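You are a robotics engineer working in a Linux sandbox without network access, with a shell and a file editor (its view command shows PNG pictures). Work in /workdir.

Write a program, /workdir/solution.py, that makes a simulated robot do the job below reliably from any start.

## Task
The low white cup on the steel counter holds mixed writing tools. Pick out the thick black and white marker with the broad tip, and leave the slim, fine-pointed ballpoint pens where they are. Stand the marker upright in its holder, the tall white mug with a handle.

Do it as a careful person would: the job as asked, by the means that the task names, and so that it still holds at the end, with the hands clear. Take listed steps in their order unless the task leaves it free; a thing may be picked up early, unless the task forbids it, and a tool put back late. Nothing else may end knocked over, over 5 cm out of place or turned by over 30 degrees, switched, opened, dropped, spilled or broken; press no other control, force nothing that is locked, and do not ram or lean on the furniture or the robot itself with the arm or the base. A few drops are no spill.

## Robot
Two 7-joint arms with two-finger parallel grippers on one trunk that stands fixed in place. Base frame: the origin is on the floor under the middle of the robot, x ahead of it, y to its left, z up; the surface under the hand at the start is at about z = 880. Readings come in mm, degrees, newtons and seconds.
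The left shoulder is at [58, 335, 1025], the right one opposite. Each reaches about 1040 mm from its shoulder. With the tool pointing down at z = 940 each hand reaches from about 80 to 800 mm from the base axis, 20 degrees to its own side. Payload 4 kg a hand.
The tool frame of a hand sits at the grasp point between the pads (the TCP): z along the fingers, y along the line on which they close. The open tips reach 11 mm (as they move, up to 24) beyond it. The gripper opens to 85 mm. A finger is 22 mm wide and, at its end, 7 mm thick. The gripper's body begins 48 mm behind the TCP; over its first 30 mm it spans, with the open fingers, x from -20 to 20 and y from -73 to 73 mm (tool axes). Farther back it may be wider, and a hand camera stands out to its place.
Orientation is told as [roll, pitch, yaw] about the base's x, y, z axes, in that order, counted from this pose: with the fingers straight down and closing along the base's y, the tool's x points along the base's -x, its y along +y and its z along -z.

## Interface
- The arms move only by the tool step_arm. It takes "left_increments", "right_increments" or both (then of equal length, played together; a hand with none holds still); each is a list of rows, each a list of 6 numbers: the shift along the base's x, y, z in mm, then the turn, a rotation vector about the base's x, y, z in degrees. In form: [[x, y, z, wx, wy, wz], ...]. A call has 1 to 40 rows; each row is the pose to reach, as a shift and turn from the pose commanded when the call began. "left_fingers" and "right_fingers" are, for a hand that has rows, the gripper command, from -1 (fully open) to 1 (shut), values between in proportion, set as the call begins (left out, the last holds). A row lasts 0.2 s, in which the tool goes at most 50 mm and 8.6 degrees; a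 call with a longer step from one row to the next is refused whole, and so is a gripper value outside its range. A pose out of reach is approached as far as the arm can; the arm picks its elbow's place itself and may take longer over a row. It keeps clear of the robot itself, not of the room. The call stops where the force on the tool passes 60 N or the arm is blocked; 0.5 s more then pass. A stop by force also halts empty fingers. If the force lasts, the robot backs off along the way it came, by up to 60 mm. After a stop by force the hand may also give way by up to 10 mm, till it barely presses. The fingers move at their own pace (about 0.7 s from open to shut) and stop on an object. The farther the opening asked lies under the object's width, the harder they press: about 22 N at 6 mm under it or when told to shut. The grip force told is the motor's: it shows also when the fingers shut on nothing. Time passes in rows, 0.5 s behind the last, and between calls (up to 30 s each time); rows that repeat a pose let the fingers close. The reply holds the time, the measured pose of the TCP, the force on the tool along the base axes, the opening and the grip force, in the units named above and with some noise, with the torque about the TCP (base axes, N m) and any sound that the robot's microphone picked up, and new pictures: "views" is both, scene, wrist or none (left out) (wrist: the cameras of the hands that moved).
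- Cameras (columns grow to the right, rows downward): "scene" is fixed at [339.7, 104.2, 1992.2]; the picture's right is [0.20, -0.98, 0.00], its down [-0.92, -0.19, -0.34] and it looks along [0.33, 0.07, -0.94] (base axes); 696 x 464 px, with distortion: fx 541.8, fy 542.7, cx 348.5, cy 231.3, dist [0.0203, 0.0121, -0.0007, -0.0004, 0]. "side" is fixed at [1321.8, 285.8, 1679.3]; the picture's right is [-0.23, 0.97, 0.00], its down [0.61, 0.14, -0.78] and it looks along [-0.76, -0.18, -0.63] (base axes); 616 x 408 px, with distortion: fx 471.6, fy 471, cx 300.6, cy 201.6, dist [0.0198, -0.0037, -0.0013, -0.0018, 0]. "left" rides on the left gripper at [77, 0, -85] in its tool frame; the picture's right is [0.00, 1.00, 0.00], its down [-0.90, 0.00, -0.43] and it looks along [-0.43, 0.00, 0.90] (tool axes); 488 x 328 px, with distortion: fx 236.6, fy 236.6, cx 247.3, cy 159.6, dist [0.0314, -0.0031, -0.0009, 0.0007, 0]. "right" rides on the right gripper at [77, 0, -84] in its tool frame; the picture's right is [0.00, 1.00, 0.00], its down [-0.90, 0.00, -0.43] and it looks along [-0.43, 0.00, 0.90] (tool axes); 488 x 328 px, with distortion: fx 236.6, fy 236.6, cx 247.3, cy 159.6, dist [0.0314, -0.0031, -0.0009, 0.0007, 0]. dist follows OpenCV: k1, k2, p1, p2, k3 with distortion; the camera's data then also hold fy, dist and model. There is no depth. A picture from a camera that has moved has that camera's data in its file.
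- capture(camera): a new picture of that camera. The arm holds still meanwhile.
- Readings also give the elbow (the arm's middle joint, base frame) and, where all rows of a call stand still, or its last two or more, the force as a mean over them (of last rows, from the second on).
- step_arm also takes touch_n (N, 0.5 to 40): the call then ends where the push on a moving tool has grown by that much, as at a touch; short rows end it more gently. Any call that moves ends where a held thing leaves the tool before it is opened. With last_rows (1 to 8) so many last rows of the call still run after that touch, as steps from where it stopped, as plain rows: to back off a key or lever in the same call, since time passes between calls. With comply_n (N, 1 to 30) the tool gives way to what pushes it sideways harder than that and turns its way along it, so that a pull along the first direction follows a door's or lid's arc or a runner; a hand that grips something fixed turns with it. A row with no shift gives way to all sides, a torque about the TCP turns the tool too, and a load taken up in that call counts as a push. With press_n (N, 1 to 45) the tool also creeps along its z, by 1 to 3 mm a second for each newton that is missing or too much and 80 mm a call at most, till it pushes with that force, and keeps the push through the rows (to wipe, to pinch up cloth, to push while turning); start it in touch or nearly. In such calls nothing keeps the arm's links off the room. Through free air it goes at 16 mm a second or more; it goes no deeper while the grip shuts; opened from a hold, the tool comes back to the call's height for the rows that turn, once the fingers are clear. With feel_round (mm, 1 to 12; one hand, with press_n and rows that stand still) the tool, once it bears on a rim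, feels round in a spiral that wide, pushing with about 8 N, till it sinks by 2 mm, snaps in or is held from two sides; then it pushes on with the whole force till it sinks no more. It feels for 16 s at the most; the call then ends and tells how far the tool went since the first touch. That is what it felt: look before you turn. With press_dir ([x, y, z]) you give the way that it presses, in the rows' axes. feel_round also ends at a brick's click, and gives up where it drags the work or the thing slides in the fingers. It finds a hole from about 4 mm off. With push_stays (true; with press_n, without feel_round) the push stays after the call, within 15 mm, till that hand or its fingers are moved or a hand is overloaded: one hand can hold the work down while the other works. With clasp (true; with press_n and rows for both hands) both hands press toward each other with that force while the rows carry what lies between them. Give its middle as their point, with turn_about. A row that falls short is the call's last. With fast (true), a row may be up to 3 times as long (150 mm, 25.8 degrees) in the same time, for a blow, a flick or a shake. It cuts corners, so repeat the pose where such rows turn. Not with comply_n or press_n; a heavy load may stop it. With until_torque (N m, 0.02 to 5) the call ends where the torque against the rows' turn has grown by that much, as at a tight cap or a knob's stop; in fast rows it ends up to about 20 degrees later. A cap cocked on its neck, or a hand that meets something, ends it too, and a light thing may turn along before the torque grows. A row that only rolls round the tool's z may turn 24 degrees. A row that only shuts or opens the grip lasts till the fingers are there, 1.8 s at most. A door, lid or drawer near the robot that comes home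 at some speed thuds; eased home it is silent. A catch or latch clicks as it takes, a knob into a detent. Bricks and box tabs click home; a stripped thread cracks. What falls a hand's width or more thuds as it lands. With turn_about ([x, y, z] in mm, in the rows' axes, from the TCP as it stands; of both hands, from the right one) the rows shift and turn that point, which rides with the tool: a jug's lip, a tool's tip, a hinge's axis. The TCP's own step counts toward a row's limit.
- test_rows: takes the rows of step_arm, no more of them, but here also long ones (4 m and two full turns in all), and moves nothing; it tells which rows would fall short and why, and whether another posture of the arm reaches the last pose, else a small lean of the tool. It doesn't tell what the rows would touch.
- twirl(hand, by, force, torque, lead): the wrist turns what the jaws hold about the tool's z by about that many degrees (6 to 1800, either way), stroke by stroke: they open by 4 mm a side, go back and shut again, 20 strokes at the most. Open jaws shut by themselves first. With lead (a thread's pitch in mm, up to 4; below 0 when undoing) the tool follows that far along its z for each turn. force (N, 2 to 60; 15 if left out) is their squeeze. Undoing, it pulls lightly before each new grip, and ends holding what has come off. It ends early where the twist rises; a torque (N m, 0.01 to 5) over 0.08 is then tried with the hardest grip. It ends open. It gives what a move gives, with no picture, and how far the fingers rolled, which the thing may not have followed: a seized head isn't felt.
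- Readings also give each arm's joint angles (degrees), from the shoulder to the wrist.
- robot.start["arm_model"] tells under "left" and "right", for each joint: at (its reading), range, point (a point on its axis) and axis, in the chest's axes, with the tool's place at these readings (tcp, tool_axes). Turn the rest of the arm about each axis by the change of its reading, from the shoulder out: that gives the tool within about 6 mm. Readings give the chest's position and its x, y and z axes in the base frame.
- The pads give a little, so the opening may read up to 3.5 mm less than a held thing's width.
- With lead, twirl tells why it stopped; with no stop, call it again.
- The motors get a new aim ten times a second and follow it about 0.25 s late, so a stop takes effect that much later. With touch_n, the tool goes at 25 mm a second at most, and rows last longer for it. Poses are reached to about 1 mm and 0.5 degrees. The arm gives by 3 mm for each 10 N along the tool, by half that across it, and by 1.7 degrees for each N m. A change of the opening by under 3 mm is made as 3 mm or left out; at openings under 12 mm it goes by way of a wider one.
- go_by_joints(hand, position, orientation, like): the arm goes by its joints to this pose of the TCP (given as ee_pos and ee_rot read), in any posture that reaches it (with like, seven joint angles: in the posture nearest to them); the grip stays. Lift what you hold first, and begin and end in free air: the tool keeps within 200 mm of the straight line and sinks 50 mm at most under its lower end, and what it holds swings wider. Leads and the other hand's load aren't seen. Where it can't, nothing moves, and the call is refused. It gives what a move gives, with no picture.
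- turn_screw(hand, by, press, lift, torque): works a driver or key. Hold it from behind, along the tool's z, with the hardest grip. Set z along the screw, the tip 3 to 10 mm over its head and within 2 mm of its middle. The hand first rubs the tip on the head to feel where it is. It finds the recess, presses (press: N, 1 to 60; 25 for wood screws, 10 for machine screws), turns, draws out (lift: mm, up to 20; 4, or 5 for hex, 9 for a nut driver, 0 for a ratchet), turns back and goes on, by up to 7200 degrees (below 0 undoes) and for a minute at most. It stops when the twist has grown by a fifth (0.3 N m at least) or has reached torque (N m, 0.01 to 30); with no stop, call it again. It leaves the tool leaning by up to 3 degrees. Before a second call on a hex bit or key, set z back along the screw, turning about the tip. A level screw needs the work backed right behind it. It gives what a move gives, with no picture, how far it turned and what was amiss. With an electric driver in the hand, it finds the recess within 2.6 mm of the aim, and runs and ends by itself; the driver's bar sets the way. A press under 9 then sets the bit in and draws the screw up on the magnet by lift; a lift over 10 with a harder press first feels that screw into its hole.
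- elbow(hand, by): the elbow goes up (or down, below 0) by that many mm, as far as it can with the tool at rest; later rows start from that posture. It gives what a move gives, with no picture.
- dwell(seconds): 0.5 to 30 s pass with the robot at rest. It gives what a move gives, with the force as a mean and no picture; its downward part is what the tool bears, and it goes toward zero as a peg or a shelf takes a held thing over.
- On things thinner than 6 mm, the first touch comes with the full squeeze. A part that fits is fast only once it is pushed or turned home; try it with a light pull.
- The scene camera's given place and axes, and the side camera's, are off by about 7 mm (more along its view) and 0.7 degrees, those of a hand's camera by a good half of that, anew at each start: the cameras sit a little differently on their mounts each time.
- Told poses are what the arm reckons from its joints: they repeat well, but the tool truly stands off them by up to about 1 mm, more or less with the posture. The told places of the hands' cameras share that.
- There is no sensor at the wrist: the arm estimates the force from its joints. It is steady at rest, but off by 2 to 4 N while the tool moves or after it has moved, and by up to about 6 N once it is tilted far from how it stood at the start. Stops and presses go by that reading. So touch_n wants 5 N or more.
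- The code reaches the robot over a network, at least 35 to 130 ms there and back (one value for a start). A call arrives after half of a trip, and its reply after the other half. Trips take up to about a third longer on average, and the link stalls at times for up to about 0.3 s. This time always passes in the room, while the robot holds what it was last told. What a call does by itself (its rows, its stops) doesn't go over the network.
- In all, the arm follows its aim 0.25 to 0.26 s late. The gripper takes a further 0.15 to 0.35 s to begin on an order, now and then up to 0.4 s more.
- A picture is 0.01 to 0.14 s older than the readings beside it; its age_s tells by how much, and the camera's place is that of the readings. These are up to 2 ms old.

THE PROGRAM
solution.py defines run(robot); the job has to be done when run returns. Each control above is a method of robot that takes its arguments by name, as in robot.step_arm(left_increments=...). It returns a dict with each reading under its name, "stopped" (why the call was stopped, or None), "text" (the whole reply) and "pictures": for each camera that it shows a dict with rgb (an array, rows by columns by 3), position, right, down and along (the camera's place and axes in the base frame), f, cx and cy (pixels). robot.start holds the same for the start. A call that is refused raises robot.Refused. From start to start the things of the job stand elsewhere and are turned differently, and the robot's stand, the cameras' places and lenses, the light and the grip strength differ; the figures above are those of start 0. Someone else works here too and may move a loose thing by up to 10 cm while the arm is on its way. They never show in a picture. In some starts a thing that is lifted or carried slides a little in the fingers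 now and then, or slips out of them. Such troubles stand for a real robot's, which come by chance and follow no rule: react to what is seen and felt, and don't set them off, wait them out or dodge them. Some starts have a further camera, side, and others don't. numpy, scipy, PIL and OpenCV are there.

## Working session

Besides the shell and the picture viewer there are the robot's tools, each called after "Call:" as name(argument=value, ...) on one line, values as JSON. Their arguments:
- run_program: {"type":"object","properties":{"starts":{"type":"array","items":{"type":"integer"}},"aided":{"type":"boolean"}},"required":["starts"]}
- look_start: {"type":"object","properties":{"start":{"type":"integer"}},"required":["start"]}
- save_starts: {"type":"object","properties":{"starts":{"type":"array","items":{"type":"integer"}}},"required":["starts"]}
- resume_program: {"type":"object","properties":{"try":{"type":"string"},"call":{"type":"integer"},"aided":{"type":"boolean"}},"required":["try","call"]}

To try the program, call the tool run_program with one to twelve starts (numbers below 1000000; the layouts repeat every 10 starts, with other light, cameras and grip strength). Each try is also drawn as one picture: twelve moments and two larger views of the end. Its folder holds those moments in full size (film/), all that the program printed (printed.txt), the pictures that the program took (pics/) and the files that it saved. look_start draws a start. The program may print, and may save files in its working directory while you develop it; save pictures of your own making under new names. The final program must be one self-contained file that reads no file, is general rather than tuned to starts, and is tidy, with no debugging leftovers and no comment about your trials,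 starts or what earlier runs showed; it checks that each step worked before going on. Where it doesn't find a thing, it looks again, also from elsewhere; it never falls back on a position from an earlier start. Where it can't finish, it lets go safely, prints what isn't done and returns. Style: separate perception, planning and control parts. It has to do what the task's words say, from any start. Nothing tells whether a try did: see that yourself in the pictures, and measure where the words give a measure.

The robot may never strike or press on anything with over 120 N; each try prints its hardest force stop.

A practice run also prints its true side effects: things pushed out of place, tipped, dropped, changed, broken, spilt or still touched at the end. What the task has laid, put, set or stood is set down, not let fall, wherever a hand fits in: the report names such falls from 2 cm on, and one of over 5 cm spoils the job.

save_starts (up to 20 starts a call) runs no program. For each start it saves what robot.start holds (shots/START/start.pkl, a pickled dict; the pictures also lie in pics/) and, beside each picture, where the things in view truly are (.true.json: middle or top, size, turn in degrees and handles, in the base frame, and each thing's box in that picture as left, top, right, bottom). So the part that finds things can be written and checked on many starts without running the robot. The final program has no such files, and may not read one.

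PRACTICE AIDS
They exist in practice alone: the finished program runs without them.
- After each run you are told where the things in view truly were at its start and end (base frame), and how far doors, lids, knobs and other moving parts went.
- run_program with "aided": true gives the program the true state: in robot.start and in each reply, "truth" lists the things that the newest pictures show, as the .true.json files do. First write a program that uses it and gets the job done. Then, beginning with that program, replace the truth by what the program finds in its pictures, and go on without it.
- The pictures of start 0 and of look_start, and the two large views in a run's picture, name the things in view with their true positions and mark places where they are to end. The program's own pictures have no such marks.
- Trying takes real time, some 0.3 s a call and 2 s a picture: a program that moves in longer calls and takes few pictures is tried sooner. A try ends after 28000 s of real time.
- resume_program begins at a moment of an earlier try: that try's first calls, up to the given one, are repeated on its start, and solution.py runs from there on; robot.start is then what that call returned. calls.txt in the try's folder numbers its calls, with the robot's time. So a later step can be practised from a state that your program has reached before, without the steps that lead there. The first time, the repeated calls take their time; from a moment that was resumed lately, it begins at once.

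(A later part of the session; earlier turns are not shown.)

View /workdir/dev/ends.png

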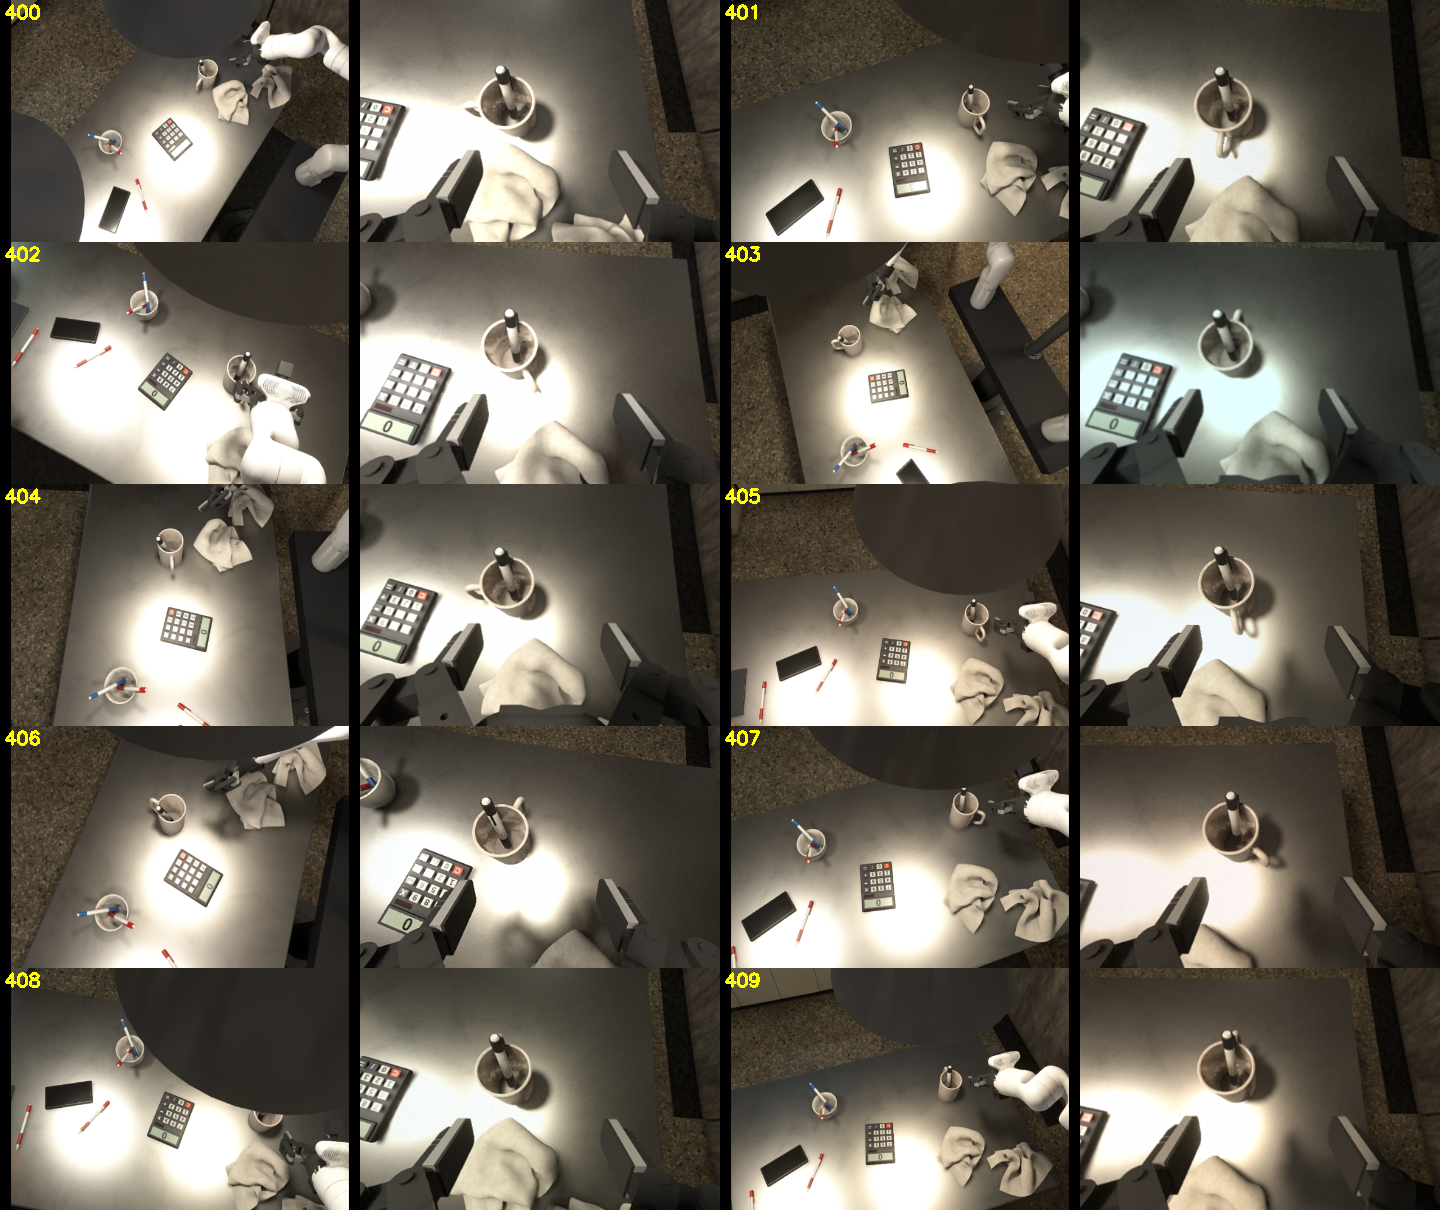

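Call:
run_program(starts=[73150,28461,90572,14683,55794,36805,81916,47027,62138,99249])

```text
start 73150: the program ran to its end; ended at 91 s after 51 calls; force stops 0; side effects: none; picture: runs/016_start73150/film.png
truly, at the start (base frame, mm): board marker middle [797.0, 84.0, 938.0], turned -103.0 degrees; mug top [646.0, -359.0, 886.0], turned 88.0 degrees; tissue box middle [395.0, 655.0, 924.0], turned -87.0 degrees; tissue box middle [385.0, 518.0, 924.0], turned -86.0 degrees; order book cover middle [555.0, 515.0, 889.0], turned to -0.0 degrees (shut 0.0, open 170.0); order book middle [555.0, 515.0, 884.0], turned -85.0 degrees; ballpoint pen middle [515.0, 403.0, 885.0], turned 2.0 degrees; payment notice middle [320.0, 795.0, 929.0], turned -88.0 degrees; steel basin middle [700.0, 720.0, 910.0], turned -90.0 degrees; dish cloth middle [489.0, -350.0, 898.0], its own corners [[386.0, -305.0, 881.0], [458.0, -349.0, 881.0], [529.0, -341.0, 881.0], [501.0, -260.0, 881.0]], 27% lying open; rice cooker lever middle [637.0, 890.0, 990.0], slid to -0.0 (shut 0.0, open 18.0); calculator seven key middle [596.0, -93.0, 899.0], slid to -0.0 (shut 0.0, open 2.0); rice cooker power switch middle [637.0, 892.0, 919.0], turned to -0.0 degrees (shut 0.0, open 50.0); calculator eight key middle [601.0, -69.0, 899.0], slid to -0.0 (shut 0.0, open 2.0); calculator four key middle [619.0, -98.0, 899.0], slid to -0.0 (shut 0.0, open 2.0); mobile phone middle [635.0, 290.0, 886.0], turned 18.0 degrees
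truly, at the end (base frame, mm): board marker middle [662.0, -356.0, 953.0], turned 6.0 degrees; mug top [646.0, -359.0, 886.0], turned 88.0 degrees; mug middle [647.0, -341.0, 936.0], turned 88.0 degrees; dish cloth middle [489.0, -350.0, 898.0], its own corners [[386.0, -305.0, 881.0], [458.0, -349.0, 881.0], [529.0, -341.0, 881.0], [501.0, -260.0, 881.0]], 27% lying open; tissue box middle [395.0, 655.0, 924.0], turned -87.0 degrees; tissue box middle [385.0, 518.0, 924.0], turned -86.0 degrees; dish cloth middle [403.0, -528.0, 897.0], its own corners [[413.0, -427.0, 891.0], [433.0, -544.0, 881.0], [363.0, -639.0, 881.0], [343.0, -427.0, 881.0]], 34% lying open; order book cover middle [555.0, 515.0, 889.0], turned to -0.0 degrees (shut 0.0, open 170.0); order book middle [555.0, 515.0, 884.0], turned -85.0 degrees; ballpoint pen middle [515.0, 403.0, 885.0], turned 2.0 degrees; payment notice middle [320.0, 795.0, 929.0], turned -88.0 degrees; steel basin middle [700.0, 720.0, 910.0], turned -90.0 degrees; rice cooker lever middle [637.0, 890.0, 990.0], slid to -0.0 (shut 0.0, open 18.0); calculator four key middle [619.0, -98.0, 899.0], slid to -0.0 (shut 0.0, open 2.0); calculator seven key middle [596.0, -93.0, 899.0], slid to -0.0 (shut 0.0, open 2.0); calculator one key middle [642.0, -103.0, 899.0], slid to -0.0 (shut 0.0, open 2.0)
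truly, parts that move: order book cover turns from 0 (shut) to 170 (open) degrees: -0 at the start, -0 to -0 on the way, -0 at the end; rice cooker lever slides from 0 (shut) to 18 (open) mm: -0 at the start, -0 to -0 on the way, -0 at the end; calculator seven key slides from 0 (shut) to 2 (open) mm: -0 at the start, -0 to -0 on the way, -0 at the end; rice cooker power switch turns from 0 (shut) to 50 (open) degrees: -0 at the start, -0 to -0 on the way, -0 at the end; calculator eight key slides from 0 (shut) to 2 (open) mm: -0 at the start, -0 to -0 on the way, -0 at the end; calculator four key slides from 0 (shut) to 2 (open) mm: -0 at the start, -0 to -0 on the way, -0 at the end; calculator one key slides from 0 (shut) to 2 (open) mm: -0 at the start, -0 to -0 on the way, -0 at the end; calculator clear key slides from 0 (shut) to 2 (open) mm: -0 at the start, -0 to -0 on the way, -0 at the end
Done: the marker stands in the mug.

start 28461: the program ran to its end; ended at 93 s after 55 calls; force stops 0; side effects: none; picture: runs/016_start28461/film.png
truly, at the start (base frame, mm): board marker middle [797.0, 184.0, 938.0], turned -103.0 degrees; mug top [700.0, -205.0, 886.0], turned 179.0 degrees; dish cloth middle [489.0, -250.0, 898.0], its own corners [[386.0, -205.0, 881.0], [458.0, -249.0, 881.0], [529.0, -241.0, 881.0], [501.0, -160.0, 881.0]], 27% lying open; dish cloth middle [403.0, -428.0, 897.0], its own corners [[413.0, -327.0, 891.0], [433.0, -444.0, 881.0], [363.0, -539.0, 881.0], [343.0, -327.0, 881.0]], 34% lying open; ballpoint pen middle [579.0, 289.0, 885.0], turned -32.0 degrees; calculator times key middle [611.0, 78.0, 899.0], slid to -0.0 (shut 0.0, open 2.0); mug middle [681.0, -205.0, 936.0], turned 179.0 degrees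; calculator nine key middle [606.0, 54.0, 899.0], slid to -0.0 (shut 0.0, open 2.0); calculator eight key middle [601.0, 31.0, 899.0], slid to -0.0 (shut 0.0, open 2.0); calculator minus key middle [634.0, 73.0, 899.0], slid to -0.0 (shut 0.0, open 2.0); calculator six key middle [629.0, 49.0, 899.0], slid to -0.0 (shut 0.0, open 2.0); calculator middle [615.0, 40.0, 890.0], turned 78.0 degrees; calculator seven key middle [596.0, 7.0, 899.0], slid to -0.0 (shut 0.0, open 2.0); calculator five key middle [624.0, 26.0, 899.0], slid to -0.0 (shut 0.0, open 2.0); calculator plus key middle [657.0, 68.0, 899.0], slid to -0.0 (shut 0.0, open 2.0); calculator four key middle [619.0, 2.0, 899.0], slid to -0.0 (shut 0.0, open 2.0)
truly, at the end (base frame, mm): board marker middle [716.0, -198.0, 953.0], turned 21.0 degrees; mug top [700.0, -205.0, 886.0], turned 179.0 degrees; mug middle [681.0, -205.0, 936.0], turned 179.0 degrees; dish cloth middle [489.0, -250.0, 898.0], its own corners [[386.0, -205.0, 881.0], [458.0, -249.0, 881.0], [529.0, -241.0, 881.0], [501.0, -160.0, 881.0]], 27% lying open; ballpoint pen middle [515.0, 503.0, 885.0], turned 2.0 degrees; tissue box middle [385.0, 618.0, 924.0], turned -86.0 degrees; dish cloth middle [403.0, -428.0, 897.0], its own corners [[413.0, -327.0, 891.0], [433.0, -444.0, 881.0], [363.0, -539.0, 881.0], [343.0, -327.0, 881.0]], 34% lying open; calculator clear key middle [665.0, -8.0, 899.0], slid to -0.0 (shut 0.0, open 2.0); calculator one key middle [642.0, -3.0, 899.0], slid to -0.0 (shut 0.0, open 2.0); calculator four key middle [619.0, 2.0, 899.0], slid to -0.0 (shut 0.0, open 2.0); calculator seven key middle [596.0, 7.0, 899.0], slid to -0.0 (shut 0.0, open 2.0); ballpoint pen middle [579.0, 289.0, 885.0], turned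 -32.0 degrees; mobile phone middle [635.0, 390.0, 886.0], turned 18.0 degrees; order book cover middle [555.0, 615.0, 889.0], turned to -0.0 degrees (shut 0.0, open 170.0); order book middle [555.0, 615.0, 884.0], turned -85.0 degrees; calculator zero key middle [670.0, 16.0, 899.0], slid to -0.0 (shut 0.0, open 2.0)
truly, parts that move: calculator times key slides from 0 (shut) to 2 (open) mm: -0 at the start, -0 to -0 on the way, -0 at the end; calculator nine key slides from 0 (shut) to 2 (open) mm: -0 at the start, -0 to -0 on the way, -0 at the end; calculator eight key slides from 0 (shut) to 2 (open) mm: -0 at the start, -0 to -0 on the way, -0 at the end; calculator minus key slides from 0 (shut) to 2 (open) mm: -0 at the start, -0 to -0 on the way, -0 at the end; calculator six key slides from 0 (shut) to 2 (open) mm: -0 at the start, -0 to -0 on the way, -0 at the end; calculator seven key slides from 0 (shut) to 2 (open) mm: -0 at the start, -0 to -0 on the way, -0 at the end; calculator five key slides from 0 (shut) to 2 (open) mm: -0 at the start, -0 to -0 on the way, -0 at the end; calculator plus key slides from 0 (shut) to 2 (open) mm: -0 at the start, -0 to -0 on the way, -0 at the end
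Done: the marker stands in the mug.

start 90572: the program ran to its end; ended at 98 s after 55 calls; force stops 0; side effects: none; picture: runs/016_start90572/film.png
truly, at the start (base frame, mm): board marker middle [797.0, 134.0, 938.0], turned -103.0 degrees; mug top [704.0, -212.0, 886.0], turned -144.0 degrees; dish cloth middle [489.0, -300.0, 898.0], its own corners [[386.0, -255.0, 881.0], [458.0, -299.0, 881.0], [529.0, -291.0, 881.0], [501.0, -210.0, 881.0]], 27% lying open; ballpoint pen middle [579.0, 239.0, 885.0], turned -32.0 degrees; calculator times key middle [611.0, 28.0, 899.0], slid to -0.0 (shut 0.0, open 2.0); calculator nine key middle [606.0, 4.0, 899.0], slid to -0.0 (shut 0.0, open 2.0); calculator minus key middle [634.0, 23.0, 899.0], slid to -0.0 (shut 0.0, open 2.0); calculator eight key middle [601.0, -19.0, 899.0], slid to -0.0 (shut 0.0, open 2.0); calculator six key middle [629.0, -1.0, 899.0], slid to -0.0 (shut 0.0, open 2.0); calculator middle [615.0, -10.0, 890.0], turned 78.0 degrees; calculator seven key middle [596.0, -43.0, 899.0], slid to -0.0 (shut 0.0, open 2.0); calculator five key middle [624.0, -24.0, 899.0], slid to -0.0 (shut 0.0, open 2.0); dish cloth middle [403.0, -478.0, 897.0], its own corners [[413.0, -376.0, 891.0], [434.0, -494.0, 881.0], [363.0, -589.0, 881.0], [343.0, -377.0, 881.0]], 34% lying open; calculator plus key middle [657.0, 18.0, 899.0], slid to -0.0 (shut 0.0, open 2.0); calculator three key middle [652.0, -6.0, 899.0], slid to -0.0 (shut 0.0, open 2.0); calculator four key middle [619.0, -48.0, 899.0], slid to -0.0 (shut 0.0, open 2.0)
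truly, at the end (base frame, mm): board marker middle [720.0, -211.0, 953.0], turned 1.0 degrees; mug top [704.0, -212.0, 886.0], turned -144.0 degrees; mug middle [689.0, -223.0, 936.0], turned -144.0 degrees; dish cloth middle [489.0, -300.0, 898.0], its own corners [[386.0, -255.0, 881.0], [458.0, -299.0, 881.0], [529.0, -291.0, 881.0], [501.0, -210.0, 881.0]], 27% lying open; tissue box middle [385.0, 568.0, 924.0], turned -86.0 degrees; ballpoint pen middle [515.0, 454.0, 885.0], turned 2.0 degrees; order book cover middle [555.0, 565.0, 889.0], turned to -0.0 degrees (shut 0.0, open 170.0); order book middle [555.0, 565.0, 884.0], turned -85.0 degrees; calculator clear key middle [665.0, -57.0, 899.0], slid to -0.0 (shut 0.0, open 2.0); calculator one key middle [642.0, -52.0, 899.0], slid to -0.0 (shut 0.0, open 2.0); calculator four key middle [619.0, -48.0, 899.0], slid to -0.0 (shut 0.0, open 2.0); calculator seven key middle [596.0, -43.0, 899.0], slid to -0.0 (shut 0.0, open 2.0); mobile phone middle [635.0, 340.0, 886.0], turned 18.0 degrees; calculator zero key middle [670.0, -34.0, 899.0], slid to -0.0 (shut 0.0, open 2.0); calculator two key middle [647.0, -29.0, 899.0], slid to -0.0 (shut 0.0, open 2.0); calculator five key middle [624.0, -24.0, 899.0], slid to -0.0 (shut 0.0, open 2.0)
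truly, parts that move: calculator times key slides from 0 (shut) to 2 (open) mm: -0 at the start, -0 to -0 on the way, -0 at the end; calculator nine key slides from 0 (shut) to 2 (open) mm: -0 at the start, -0 to -0 on the way, -0 at the end; calculator minus key slides from 0 (shut) to 2 (open) mm: -0 at the start, -0 to -0 on the way, -0 at the end; calculator eight key slides from 0 (shut) to 2 (open) mm: -0 at the start, -0 to -0 on the way, -0 at the end; calculator six key slides from 0 (shut) to 2 (open) mm: -0 at the start, -0 to -0 on the way, -0 at the end; calculator seven key slides from 0 (shut) to 2 (open) mm: -0 at the start, -0 to -0 on the way, -0 at the end; calculator five key slides from 0 (shut) to 2 (open) mm: -0 at the start, -0 to -0 on the way, -0 at the end; calculator plus key slides from 0 (shut) to 2 (open) mm: -0 at the start, -0 to -0 on the way, -0 at the end
Done: the marker stands in the mug.

start 14683: the program ran to its end; ended at 96 s after 51 calls; force stops 0; side effects: none; picture: runs/016_start14683/film.png
truly, at the start (base frame, mm): board marker middle [847.0, 84.0, 938.0], turned -103.0 degrees; mug top [745.0, -259.0, 886.0], turned -10.0 degrees; dish cloth middle [539.0, -350.0, 898.0], its own corners [[436.0, -305.0, 881.0], [508.0, -349.0, 881.0], [579.0, -341.0, 881.0], [551.0, -260.0, 881.0]], 27% lying open; calculator seven key middle [646.0, -93.0, 899.0], slid to -0.0 (shut 0.0, open 2.0); calculator eight key middle [651.0, -69.0, 899.0], slid to -0.0 (shut 0.0, open 2.0); calculator four key middle [669.0, -98.0, 899.0], slid to -0.0 (shut 0.0, open 2.0); calculator nine key middle [656.0, -46.0, 899.0], slid to -0.0 (shut 0.0, open 2.0); calculator five key middle [674.0, -74.0, 899.0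], slid to -0.0 (shut 0.0, open 2.0); dish cloth middle [453.0, -528.0, 897.0], its own corners [[463.0, -427.0, 891.0], [483.0, -544.0, 881.0], [413.0, -639.0, 881.0], [393.0, -427.0, 881.0]], 34% lying open; calculator one key middle [692.0, -103.0, 899.0], slid to -0.0 (shut 0.0, open 2.0); calculator middle [665.0, -60.0, 890.0], turned 78.0 degrees; calculator six key middle [679.0, -51.0, 899.0], slid to -0.0 (shut 0.0, open 2.0); calculator times key middle [661.0, -22.0, 899.0], slid to -0.0 (shut 0.0, open 2.0); calculator two key middle [697.0, -79.0, 899.0], slid to -0.0 (shut 0.0, open 2.0); mug middle [763.0, -262.0, 936.0], turned -10.0 degrees; calculator clear key middle [715.0, -108.0, 899.0], slid to -0.0 (shut 0.0, open 2.0)
truly, at the end (base frame, mm): board marker middle [761.0, -260.0, 953.0], turned -4.0 degrees; mug top [745.0, -259.0, 886.0], turned -10.0 degrees; mug middle [763.0, -262.0, 936.0], turned -10.0 degrees; dish cloth middle [539.0, -350.0, 898.0], its own corners [[436.0, -305.0, 881.0], [508.0, -349.0, 881.0], [579.0, -341.0, 881.0], [551.0, -260.0, 881.0]], 27% lying open; tissue box middle [435.0, 518.0, 924.0], turned -86.0 degrees; calculator one key middle [692.0, -103.0, 899.0], slid to -0.0 (shut 0.0, open 2.0); calculator clear key middle [715.0, -108.0, 899.0], slid to -0.0 (shut 0.0, open 2.0); calculator four key middle [669.0, -98.0, 899.0], slid to -0.0 (shut 0.0, open 2.0); calculator seven key middle [646.0, -93.0, 899.0], slid to -0.0 (shut 0.0, open 2.0); calculator two key middle [697.0, -79.0, 899.0], slid to -0.0 (shut 0.0, open 2.0); calculator zero key middle [720.0, -84.0, 899.0], slid to -0.0 (shut 0.0, open 2.0); calculator five key middle [674.0, -74.0, 899.0], slid to -0.0 (shut 0.0, open 2.0); calculator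 eight key middle [651.0, -69.0, 899.0], slid to -0.0 (shut 0.0, open 2.0); calculator three key middle [702.0, -56.0, 899.0], slid to -0.0 (shut 0.0, open 2.0); calculator divide key middle [725.0, -61.0, 899.0], slid to -0.0 (shut 0.0, open 2.0); calculator six key middle [679.0, -51.0, 899.0], slid to -0.0 (shut 0.0, open 2.0)
truly, parts that move: calculator seven key slides from 0 (shut) to 2 (open) mm: -0 at the start, -0 to -0 on the way, -0 at the end; calculator eight key slides from 0 (shut) to 2 (open) mm: -0 at the start, -0 to -0 on the way, -0 at the end; calculator four key slides from 0 (shut) to 2 (open) mm: -0 at the start, -0 to -0 on the way, -0 at the end; calculator nine key slides from 0 (shut) to 2 (open) mm: -0 at the start, -0 to -0 on the way, -0 at the end; calculator five key slides from 0 (shut) to 2 (open) mm: -0 at the start, -0 to -0 on the way, -0 at the end; calculator one key slides from 0 (shut) to 2 (open) mm: -0 at the start, -0 to -0 on the way, -0 at the end; calculator six key slides from 0 (shut) to 2 (open) mm: -0 at the start, -0 to -0 on the way, -0 at the end; calculator times key slides from 0 (shut) to 2 (open) mm: -0 at the start, -0 to -0 on the way, -0 at the end
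Done: the marker stands in the mug.

start 55794: the program ran to its end; ended at 99 s after 55 calls; force stops 0; side effects: none; picture: runs/016_start55794/film.png
truly, at the start (base frame, mm): board marker middle [797.0, 134.0, 938.0], turned -103.0 degrees; mug top [674.0, -248.0, 886.0], turned 97.0 degrees; dish cloth middle [489.0, -300.0, 898.0], its own corners [[386.0, -255.0, 881.0], [458.0, -299.0, 881.0], [529.0, -291.0, 881.0], [501.0, -210.0, 881.0]], 27% lying open; ballpoint pen middle [579.0, 239.0, 885.0], turned -32.0 degrees; calculator times key middle [611.0, 28.0, 899.0], slid to -0.0 (shut 0.0, open 2.0); dish cloth middle [403.0, -478.0, 897.0], its own corners [[413.0, -376.0, 891.0], [434.0, -494.0, 881.0], [363.0, -589.0, 881.0], [343.0, -377.0, 881.0]], 34% lying open; calculator nine key middle [606.0, 4.0, 899.0], slid to -0.0 (shut 0.0, open 2.0); calculator eight key middle [601.0, -19.0, 899.0], slid to -0.0 (shut 0.0, open 2.0); calculator seven key middle [596.0, -43.0, 899.0], slid to -0.0 (shut 0.0, open 2.0); calculator minus key middle [634.0, 23.0, 899.0], slid to -0.0 (shut 0.0, open 2.0); calculator middle [615.0, -10.0, 890.0], turned 78.0 degrees; calculator six key middle [629.0, -1.0, 899.0], slid to -0.0 (shut 0.0, open 2.0); mug middle [672.0, -229.0, 936.0], turned 97.0 degrees; calculator five key middle [624.0, -24.0, 899.0], slid to -0.0 (shut 0.0, open 2.0); calculator four key middle [619.0, -48.0, 899.0], slid to -0.0 (shut 0.0, open 2.0); calculator plus key middle [657.0, 18.0, 899.0], slid to -0.0 (shut 0.0, open 2.0)
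truly, at the end (base frame, mm): board marker middle [689.0, -242.0, 953.0], turned 20.0 degrees; mug top [674.0, -248.0, 886.0], turned 97.0 degrees; mug middle [672.0, -230.0, 936.0], turned 97.0 degrees; dish cloth middle [489.0, -300.0, 898.0], its own corners [[386.0, -255.0, 881.0], [458.0, -299.0, 881.0], [529.0, -291.0, 881.0], [501.0, -210.0, 881.0]], 27% lying open; tissue box middle [385.0, 568.0, 924.0], turned -86.0 degrees; dish cloth middle [403.0, -478.0, 897.0], its own corners [[413.0, -376.0, 891.0], [434.0, -494.0, 881.0], [363.0, -589.0, 881.0], [343.0, -377.0, 881.0]], 34% lying open; calculator one key middle [642.0, -52.0, 899.0], slid to -0.0 (shut 0.0, open 2.0); calculator four key middle [619.0, -48.0, 899.0], slid to -0.0 (shut 0.0, open 2.0); calculator clear key middle [665.0, -57.0, 899.0], slid to -0.0 (shut 0.0, open 2.0); calculator seven key middle [596.0, -43.0, 899.0], slid to -0.0 (shut 0.0, open 2.0); ballpoint pen middle [515.0, 454.0, 885.0], turned 2.0 degrees; calculator two key middle [647.0, -29.0, 899.0], slid to -0.0 (shut 0.0, open 2.0); calculator five key middle [624.0, -24.0, 899.0], slid to -0.0 (shut 0.0, open 2.0); calculator zero key middle [670.0, -34.0, 899.0], slid to -0.0 (shut 0.0, open 2.0); calculator eight key middle [601.0, -19.0, 899.0], slid to -0.0 (shut 0.0, open 2.0); calculator middle [615.0, -10.0, 890.0], turned 78.0 degrees
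truly, parts that move: calculator times key slides from 0 (shut) to 2 (open) mm: -0 at the start, -0 to -0 on the way, -0 at the end; calculator nine key slides from 0 (shut) to 2 (open) mm: -0 at the start, -0 to -0 on the way, -0 at the end; calculator eight key slides from 0 (shut) to 2 (open) mm: -0 at the start, -0 to -0 on the way, -0 at the end; calculator seven key slides from 0 (shut) to 2 (open) mm: -0 at the start, -0 to -0 on the way, -0 at the end; calculator minus key slides from 0 (shut) to 2 (open) mm: -0 at the start, -0 to -0 on the way, -0 at the end; calculator six key slides from 0 (shut) to 2 (open) mm: -0 at the start, -0 to -0 on the way, -0 at the end; calculator five key slides from 0 (shut) to 2 (open) mm: -0 at the start, -0 to -0 on the way, -0 at the end; calculator four key slides from 0 (shut) to 2 (open) mm: -0 at the start, -0 to -0 on the way, -0 at the end
Done: the marker stands in the mug.

start 36805: the program ran to its end; ended at 99 s after 55 calls; force stops 0; side effects: none; picture: runs/016_start36805/film.png
truly, at the start (base frame, mm): board marker middle [797.0, 184.0, 938.0], turned -103.0 degrees; mug top [715.0, -268.0, 886.0], turned -165.0 degrees; dish cloth middle [489.0, -250.0, 898.0], its own corners [[386.0, -205.0, 881.0], [458.0, -249.0, 881.0], [529.0, -241.0, 881.0], [501.0, -160.0, 881.0]], 27% lying open; calculator times key middle [611.0, 78.0, 899.0], slid to -0.0 (shut 0.0, open 2.0); calculator nine key middle [606.0, 54.0, 899.0], slid to -0.0 (shut 0.0, open 2.0); calculator eight key middle [601.0, 31.0, 899.0], slid to -0.0 (shut 0.0, open 2.0); ballpoint pen middle [579.0, 289.0, 885.0], turned -32.0 degrees; dish cloth middle [403.0, -428.0, 897.0], its own corners [[413.0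, -327.0, 891.0], [433.0, -444.0, 881.0], [363.0, -539.0, 881.0], [343.0, -327.0, 881.0]], 34% lying open; calculator seven key middle [596.0, 7.0, 899.0], slid to -0.0 (shut 0.0, open 2.0); calculator middle [615.0, 40.0, 890.0], turned 78.0 degrees; calculator minus key middle [634.0, 73.0, 899.0], slid to -0.0 (shut 0.0, open 2.0); calculator six key middle [629.0, 49.0, 899.0], slid to -0.0 (shut 0.0, open 2.0); calculator five key middle [624.0, 26.0, 899.0], slid to -0.0 (shut 0.0, open 2.0); calculator four key middle [619.0, 2.0, 899.0], slid to -0.0 (shut 0.0, open 2.0); calculator plus key middle [657.0, 68.0, 899.0], slid to -0.0 (shut 0.0, open 2.0); calculator three key middle [652.0, 44.0, 899.0], slid to -0.0 (shut 0.0, open 2.0)
truly, at the end (base frame, mm): board marker middle [732.0, -266.0, 953.0], turned 7.0 degrees; mug top [715.0, -268.0, 886.0], turned -165.0 degrees; mug middle [697.0, -273.0, 936.0], turned -165.0 degrees; dish cloth middle [489.0, -250.0, 898.0], its own corners [[386.0, -205.0, 881.0], [458.0, -249.0, 881.0], [529.0, -241.0, 881.0], [501.0, -160.0, 881.0]], 27% lying open; dish cloth middle [403.0, -428.0, 897.0], its own corners [[413.0, -327.0, 891.0], [433.0, -444.0, 881.0], [363.0, -539.0, 881.0], [343.0, -327.0, 881.0]], 34% lying open; tissue box middle [385.0, 618.0, 924.0], turned -86.0 degrees; ballpoint pen middle [515.0, 503.0, 885.0], turned 2.0 degrees; calculator clear key middle [665.0, -8.0, 899.0], slid to -0.0 (shut 0.0, open 2.0); calculator one key middle [642.0, -3.0, 899.0], slid to -0.0 (shut 0.0, open 2.0); calculator four key middle [619.0, 2.0, 899.0], slid to -0.0 (shut 0.0, open 2.0); calculator seven key middle [596.0, 7.0, 899.0], slid to -0.0 (shut 0.0, open 2.0); calculator zero key middle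 [670.0, 16.0, 899.0], slid to -0.0 (shut 0.0, open 2.0); order book cover middle [555.0, 615.0, 889.0], turned to -0.0 degrees (shut 0.0, open 170.0); calculator two key middle [647.0, 21.0, 899.0], slid to -0.0 (shut 0.0, open 2.0); ballpoint pen middle [579.0, 289.0, 885.0], turned -32.0 degrees; calculator five key middle [624.0, 26.0, 899.0], slid to -0.0 (shut 0.0, open 2.0)
truly, parts that move: calculator times key slides from 0 (shut) to 2 (open) mm: -0 at the start, -0 to -0 on the way, -0 at the end; calculator nine key slides from 0 (shut) to 2 (open) mm: -0 at the start, -0 to -0 on the way, -0 at the end; calculator eight key slides from 0 (shut) to 2 (open) mm: -0 at the start, -0 to -0 on the way, -0 at the end; calculator seven key slides from 0 (shut) to 2 (open) mm: -0 at the start, -0 to -0 on the way, -0 at the end; calculator minus key slides from 0 (shut) to 2 (open) mm: -0 at the start, -0 to -0 on the way, -0 at the end; calculator six key slides from 0 (shut) to 2 (open) mm: -0 at the start, -0 to -0 on the way, -0 at the end; calculator five key slides from 0 (shut) to 2 (open) mm: -0 at the start, -0 to -0 on the way, -0 at the end; calculator four key slides from 0 (shut) to 2 (open) mm: -0 at the start, -0 to -0 on the way, -0 at the end
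Done: the marker stands in the mug.

start 81916: the program ran to its end; ended at 98 s after 55 calls; force stops 0; side effects: none; picture: runs/016_start81916/film.png
truly, at the start (base frame, mm): board marker middle [797.0, 184.0, 938.0], turned -103.0 degrees; mug top [731.0, -96.0, 886.0], turned -13.0 degrees; ballpoint pen middle [579.0, 289.0, 885.0], turned -32.0 degrees; calculator times key middle [611.0, 78.0, 899.0], slid to -0.0 (shut 0.0, open 2.0); calculator nine key middle [606.0, 54.0, 899.0], slid to -0.0 (shut 0.0, open 2.0); calculator eight key middle [601.0, 31.0, 899.0], slid to -0.0 (shut 0.0, open 2.0); dish cloth middle [489.0, -250.0, 898.0], its own corners [[386.0, -205.0, 881.0], [458.0, -249.0, 881.0], [529.0, -241.0, 881.0], [501.0, -160.0, 881.0]], 27% lying open; calculator minus key middle [634.0, 73.0, 899.0], slid to -0.0 (shut 0.0, open 2.0); calculator middle [615.0, 40.0, 890.0], turned 78.0 degrees; calculator six key middle [629.0, 49.0, 899.0], slid to -0.0 (shut 0.0, open 2.0); calculator seven key middle [596.0, 7.0, 899.0], slid to -0.0 (shut 0.0, open 2.0); calculator five key middle [624.0, 26.0, 899.0], slid to -0.0 (shut 0.0, open 2.0); calculator plus key middle [657.0, 68.0, 899.0], slid to -0.0 (shut 0.0, open 2.0); calculator four key middle [619.0, 2.0, 899.0], slid to -0.0 (shut 0.0, open 2.0); calculator three key middle [652.0, 44.0, 899.0], slid to -0.0 (shut 0.0, open 2.0); calculator two key middle [647.0, 21.0, 899.0], slid to -0.0 (shut 0.0, open 2.0)
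truly, at the end (base frame, mm): board marker middle [747.0, -93.0, 953.0], turned 12.0 degrees; mug top [731.0, -96.0, 886.0], turned -13.0 degrees; mug middle [749.0, -100.0, 936.0], turned -13.0 degrees; ballpoint pen middle [515.0, 503.0, 885.0], turned 2.0 degrees; calculator clear key middle [665.0, -8.0, 899.0], slid to -0.0 (shut 0.0, open 2.0); calculator one key middle [642.0, -3.0, 899.0], slid to -0.0 (shut 0.0, open 2.0); calculator four key middle [619.0, 2.0, 899.0], slid to -0.0 (shut 0.0, open 2.0); tissue box middle [385.0, 618.0, 924.0], turned -86.0 degrees; dish cloth middle [489.0, -250.0, 898.0], its own corners [[386.0, -205.0, 881.0], [458.0, -249.0, 881.0], [529.0, -241.0, 881.0], [501.0, -160.0, 881.0]], 27% lying open; calculator seven key middle [596.0, 7.0, 899.0], slid to -0.0 (shut 0.0, open 2.0); calculator zero key middle [670.0, 16.0, 899.0], slid to -0.0 (shut 0.0, open 2.0); calculator two key middle [647.0, 21.0, 899.0], slid to -0.0 (shut 0.0, open 2.0); calculator five key middle [624.0, 26.0, 899.0], slid to -0.0 (shut 0.0, open 2.0); calculator eight key middle [601.0, 31.0, 899.0], slid to -0.0 (shut 0.0, open 2.0); calculator divide key middle [675.0, 39.0, 899.0], slid to -0.0 (shut 0.0, open 2.0); calculator three key middle [652.0, 44.0, 899.0], slid to -0.0 (shut 0.0, open 2.0)
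truly, parts that move: calculator times key slides from 0 (shut) to 2 (open) mm: -0 at the start, -0 to -0 on the way, -0 at the end; calculator nine key slides from 0 (shut) to 2 (open) mm: -0 at the start, -0 to -0 on the way, -0 at the end; calculator eight key slides from 0 (shut) to 2 (open) mm: -0 at the start, -0 to -0 on the way, -0 at the end; calculator minus key slides from 0 (shut) to 2 (open) mm: -0 at the start, -0 to -0 on the way, -0 at the end; calculator six key slides from 0 (shut) to 2 (open) mm: -0 at the start, -0 to -0 on the way, -0 at the end; calculator seven key slides from 0 (shut) to 2 (open) mm: -0 at the start, -0 to -0 on the way, -0 at the end; calculator five key slides from 0 (shut) to 2 (open) mm: -0 at the start, -0 to -0 on the way, -0 at the end; calculator plus key slides from 0 (shut) to 2 (open) mm: -0 at the start, -0 to -0 on the way, -0 at the end
Done: the marker stands in the mug.

start 47027: the program ran to its end; ended at 102 s after 55 calls; force stops 0; side effects: none; picture: runs/016_start47027/film.png
truly, at the start (base frame, mm): board marker middle [797.0, 134.0, 938.0], turned -103.0 degrees; mug top [746.0, -360.0, 886.0], turned -132.0 degrees; tissue box middle [385.0, 568.0, 924.0], turned -86.0 degrees; tissue box middle [395.0, 705.0, 924.0], turned -87.0 degrees; order book cover middle [555.0, 565.0, 889.0], turned to -0.0 degrees (shut 0.0, open 170.0); order book middle [555.0, 565.0, 884.0], turned -85.0 degrees; ballpoint pen middle [515.0, 453.0, 885.0], turned 2.0 degrees; payment notice middle [320.0, 845.0, 929.0], turned -88.0 degrees; steel basin middle [700.0, 770.0, 910.0], turned -90.0 degrees; dish cloth middle [489.0, -300.0, 898.0], its own corners [[386.0, -255.0, 881.0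], [458.0, -299.0, 881.0], [529.0, -291.0, 881.0], [501.0, -210.0, 881.0]], 27% lying open; mobile phone middle [635.0, 340.0, 886.0], turned 18.0 degrees; rice cooker lever middle [637.0, 940.0, 990.0], slid to -0.0 (shut 0.0, open 18.0); rice cooker power switch middle [637.0, 942.0, 919.0], turned to -0.0 degrees (shut 0.0, open 50.0); dish cloth middle [403.0, -478.0, 897.0], its own corners [[413.0, -377.0, 891.0], [433.0, -494.0, 881.0], [363.0, -589.0, 881.0], [343.0, -377.0, 881.0]], 34% lying open; ballpoint pen middle [579.0, 239.0, 885.0], turned -32.0 degrees
truly, at the end (base frame, mm): board marker middle [763.0, -364.0, 953.0], turned -14.0 degrees; mug top [746.0, -360.0, 886.0], turned -132.0 degrees; mug middle [734.0, -374.0, 936.0], turned -132.0 degrees; tissue box middle [385.0, 568.0, 924.0], turned -86.0 degrees; tissue box middle [395.0, 705.0, 924.0], turned -87.0 degrees; order book cover middle [555.0, 565.0, 889.0], turned to -0.0 degrees (shut 0.0, open 170.0); order book middle [555.0, 565.0, 884.0], turned -85.0 degrees; ballpoint pen middle [515.0, 453.0, 885.0], turned 2.0 degrees; dish cloth middle [489.0, -300.0, 898.0], its own corners [[386.0, -255.0, 881.0], [458.0, -299.0, 881.0], [529.0, -291.0, 881.0], [501.0, -210.0, 881.0]], 27% lying open; dish cloth middle [403.0, -478.0, 897.0], its own corners [[413.0, -377.0, 891.0], [433.0, -494.0, 881.0], [363.0, -589.0, 881.0], [343.0, -377.0, 881.0]], 34% lying open; payment notice middle [320.0, 845.0, 929.0], turned -88.0 degrees; steel basin middle [700.0, 770.0, 910.0], turned -90.0 degrees; top counter drawer middle [757.0, -349.0, 744.0], slid to 0.0 (shut 0.0, open 460.0); mobile phone middle [635.0, 340.0, 886.0], turned 18.0 degrees; rice cooker lever middle [637.0, 940.0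, 990.0], slid to -0.0 (shut 0.0, open 18.0); calculator clear key middle [665.0, -58.0, 899.0], slid to -0.0 (shut 0.0, open 2.0)
truly, parts that move: order book cover turns from 0 (shut) to 170 (open) degrees: -0 at the start, -0 to -0 on the way, -0 at the end; rice cooker lever slides from 0 (shut) to 18 (open) mm: -0 at the start, -0 to -0 on the way, -0 at the end; rice cooker power switch turns from 0 (shut) to 50 (open) degrees: -0 at the start, -0 to -0 on the way, -0 at the end; calculator four key slides from 0 (shut) to 2 (open) mm: -0 at the start, -0 to -0 on the way, -0 at the end; calculator one key slides from 0 (shut) to 2 (open) mm: -0 at the start, -0 to -0 on the way, -0 at the end; calculator seven key slides from 0 (shut) to 2 (open) mm: -0 at the start, -0 to -0 on the way, -0 at the end; calculator clear key slides from 0 (shut) to 2 (open) mm: -0 at the start, -0 to -0 on the way, -0 at the end; calculator eight key slides from 0 (shut) to 2 (open) mm: -0 at the start, -0 to -0 on the way, -0 at the end
Done: the marker stands in the mug.

start 62138: the program ran to its end; ended at 97 s after 55 calls; force stops 0; side effects: none; picture: runs/016_start62138/film.png
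truly, at the start (base frame, mm): board marker middle [797.0, 184.0, 938.0], turned -103.0 degrees; tissue box middle [385.0, 618.0, 924.0], turned -86.0 degrees; tissue box middle [395.0, 755.0, 924.0], turned -87.0 degrees; ballpoint pen middle [515.0, 503.0, 885.0], turned 2.0 degrees; order book cover middle [555.0, 615.0, 889.0], turned to -0.0 degrees (shut 0.0, open 170.0); dish cloth middle [489.0, -250.0, 898.0], its own corners [[386.0, -205.0, 881.0], [458.0, -249.0, 881.0], [529.0, -241.0, 881.0], [501.0, -160.0, 881.0]], 27% lying open; order book middle [555.0, 615.0, 884.0], turned -85.0 degrees; payment notice middle [320.0, 895.0, 929.0], turned -88.0 degrees; dish cloth middle [403.0, -428.0, 897.0], its own corners [[413.0, -327.0, 891.0], [433.0, -444.0, 881.0], [363.0, -539.0, 881.0], [343.0, -327.0, 881.0]], 34% lying open; mug middle [678.0, -238.0, 936.0], turned 18.0 degrees; calculator seven key middle [596.0, 7.0, 899.0], slid to -0.0 (shut 0.0, open 2.0); mobile phone middle [635.0, 390.0, 886.0], turned 18.0 degrees; calculator four key middle [619.0, 2.0, 899.0], slid to -0.0 (shut 0.0, open 2.0); calculator eight key middle [601.0, 31.0, 899.0], slid to -0.0 (shut 0.0, open 2.0)
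truly, at the end (base frame, mm): board marker middle [674.0, -241.0, 953.0], turned 1.0 degrees; mug top [660.0, -243.0, 886.0], turned 18.0 degrees; mug middle [678.0, -238.0, 936.0], turned 18.0 degrees; tissue box middle [385.0, 618.0, 924.0], turned -86.0 degrees; dish cloth middle [489.0, -250.0, 898.0], its own corners [[386.0, -205.0, 881.0], [458.0, -249.0, 881.0], [529.0, -241.0, 881.0], [501.0, -160.0, 881.0]], 27% lying open; tissue box middle [395.0, 755.0, 924.0], turned -87.0 degrees; dish cloth middle [403.0, -428.0, 897.0], its own corners [[413.0, -327.0, 891.0], [433.0, -444.0, 881.0], [363.0, -539.0, 881.0], [343.0, -327.0, 881.0]], 34% lying open; ballpoint pen middle [515.0, 503.0, 885.0], turned 2.0 degrees; order book cover middle [555.0, 615.0, 889.0], turned to -0.0 degrees (shut 0.0, open 170.0); order book middle [555.0, 615.0, 884.0], turned -85.0 degrees; calculator one key middle [642.0, -3.0, 899.0], slid to -0.0 (shut 0.0, open 2.0); calculator four key middle [619.0, 2.0, 899.0], slid to -0.0 (shut 0.0, open 2.0); calculator clear key middle [665.0, -8.0, 899.0], slid to -0.0 (shut 0.0, open 2.0); calculator seven key middle [596.0, 7.0, 899.0], slid to -0.0 (shut 0.0, open 2.0); payment notice middle [320.0, 895.0, 929.0], turned -88.0 degrees; calculator two key middle [647.0, 21.0, 899.0], slid to -0.0 (shut 0.0, open 2.0)
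truly, parts that move: order book cover turns from 0 (shut) to 170 (open) degrees: -0 at the start, -0 to -0 on the way, -0 at the end; calculator seven key slides from 0 (shut) to 2 (open) mm: -0 at the start, -0 to -0 on the way, -0 at the end; calculator four key slides from 0 (shut) to 2 (open) mm: -0 at the start, -0 to -0 on the way, -0 at the end; calculator eight key slides from 0 (shut) to 2 (open) mm: -0 at the start, -0 to -0 on the way, -0 at the end; calculator one key slides from 0 (shut) to 2 (open) mm: -0 at the start, -0 to -0 on the way, -0 at the end; calculator clear key slides from 0 (shut) to 2 (open) mm: -0 at the start, -0 to -0 on the way, -0 at the end; calculator two key slides from 0 (shut) to 2 (open) mm: -0 at the start, -0 to -0 on the way, -0 at the end; calculator five key slides from 0 (shut) to 2 (open) mm: -0 at the start, -0 to -0 on the way, -0 at the end
Done: the marker stands in the mug.

start 99249: the program ran to its end; ended at 99 s after 55 calls; force stops 0; side effects: none; picture: runs/016_start99249/film.png
truly, at the start (base frame, mm): board marker middle [847.0, 134.0, 938.0], turned -103.0 degrees; mug top [782.0, -328.0, 886.0], turned -6.0 degrees; ballpoint pen middle [629.0, 239.0, 885.0], turned -32.0 degrees; calculator times key middle [661.0, 28.0, 899.0], slid to -0.0 (shut 0.0, open 2.0); calculator nine key middle [656.0, 4.0, 899.0], slid to -0.0 (shut 0.0, open 2.0); calculator eight key middle [651.0, -19.0, 899.0], slid to -0.0 (shut 0.0, open 2.0); calculator minus key middle [684.0, 23.0, 899.0], slid to -0.0 (shut 0.0, open 2.0); calculator seven key middle [646.0, -43.0, 899.0], slid to -0.0 (shut 0.0, open 2.0); calculator middle [665.0, -10.0, 890.0], turned 78.0 degrees; calculator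 six key middle [679.0, -1.0, 899.0], slid to -0.0 (shut 0.0, open 2.0); calculator five key middle [674.0, -24.0, 899.0], slid to -0.0 (shut 0.0, open 2.0); calculator plus key middle [707.0, 18.0, 899.0], slid to -0.0 (shut 0.0, open 2.0); calculator four key middle [669.0, -48.0, 899.0], slid to -0.0 (shut 0.0, open 2.0); calculator three key middle [702.0, -6.0, 899.0], slid to -0.0 (shut 0.0, open 2.0); calculator two key middle [697.0, -29.0, 899.0], slid to -0.0 (shut 0.0, open 2.0); calculator one key middle [692.0, -53.0, 899.0], slid to -0.0 (shut 0.0, open 2.0)
truly, at the end (base frame, mm): board marker middle [763.0, -326.0, 954.0], turned 179.0 degrees; mug top [782.0, -328.0, 886.0], turned -6.0 degrees; mug middle [800.0, -330.0, 936.0], turned -6.0 degrees; tissue box middle [435.0, 568.0, 924.0], turned -86.0 degrees; ballpoint pen middle [565.0, 453.0, 885.0], turned 2.0 degrees; dish cloth middle [539.0, -300.0, 898.0], its own corners [[436.0, -255.0, 881.0], [508.0, -299.0, 881.0], [579.0, -291.0, 881.0], [551.0, -210.0, 881.0]], 27% lying open; order book cover middle [605.0, 565.0, 889.0], turned to -0.0 degrees (shut 0.0, open 170.0); order book middle [605.0, 565.0, 884.0], turned -85.0 degrees; dish cloth middle [453.0, -478.0, 897.0], its own corners [[463.0, -377.0, 891.0], [483.0, -494.0, 881.0], [413.0, -589.0, 881.0], [393.0, -377.0, 881.0]], 34% lying open; mobile phone middle [685.0, 340.0, 886.0], turned 18.0 degrees; ballpoint pen middle [629.0, 239.0, 885.0], turned -32.0 degrees; calculator clear key middle [715.0, -58.0, 899.0], slid to -0.0 (shut 0.0, open 2.0); calculator one key middle [692.0, -53.0, 899.0], slid to -0.0 (shut 0.0, open 2.0); top counter drawer middle [807.0, -349.0, 744.0], slid to 0.0 (shut 0.0, open 460.0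); calculator four key middle [669.0, -48.0, 899.0], slid to -0.0 (shut 0.0, open 2.0); calculator seven key middle [646.0, -43.0, 899.0], slid to -0.0 (shut 0.0, open 2.0)
truly, parts that move: calculator times key slides from 0 (shut) to 2 (open) mm: -0 at the start, -0 to -0 on the way, -0 at the end; calculator nine key slides from 0 (shut) to 2 (open) mm: -0 at the start, -0 to -0 on the way, -0 at the end; calculator eight key slides from 0 (shut) to 2 (open) mm: -0 at the start, -0 to -0 on the way, -0 at the end; calculator minus key slides from 0 (shut) to 2 (open) mm: -0 at the start, -0 to -0 on the way, -0 at the end; calculator seven key slides from 0 (shut) to 2 (open) mm: -0 at the start, -0 to -0 on the way, -0 at the end; calculator six key slides from 0 (shut) to 2 (open) mm: -0 at the start, -0 to -0 on the way, -0 at the end; calculator five key slides from 0 (shut) to 2 (open) mm: -0 at the start, -0 to -0 on the way, -0 at the end; calculator plus key slides from 0 (shut) to 2 (open) mm: -0 at the start, -0 to -0 on the way, -0 at the end
Done: the marker stands in the mug.
```

```bash
cd /workdir && md5sum solution.py runs/016_start99249/solution.py runs/014_start400/solution.py && cat runs/01[456]_start*/printed.txt | sort | uniq -c && python - <<'E'
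import glob, cv2, numpy as np
ds=sorted(glob.glob('runs/016_start*'))
tiles=[]
for d in ds:
    w=cv2.imread(sorted(glob.glob(d+'/pics/*_right.png'))[-1]); f=cv2.imread(sorted(glob.glob(d+'/film/*'))[-1])
    w=cv2.resize(w,(360,242)); f=cv2.resize(f,(360,242))
    t=np.hstack([f,w]); cv2.putText(t,d.split('start')[1],(4,18),0,0.6,(0,255,255),2); tiles.append(t)
cv2.imwrite('dev/ends2.png',np.vstack([np.hstack(tiles[i:i+2]) for i in range(0,10,2)]))
E
```

```text
62ae2045f7eeefdd771499b42c110fd4  solution.py
62ae2045f7eeefdd771499b42c110fd4  runs/016_start99249/solution.py
62ae2045f7eeefdd771499b42c110fd4  runs/014_start400/solution.py
     20 Done: the marker stands in the mug.
```

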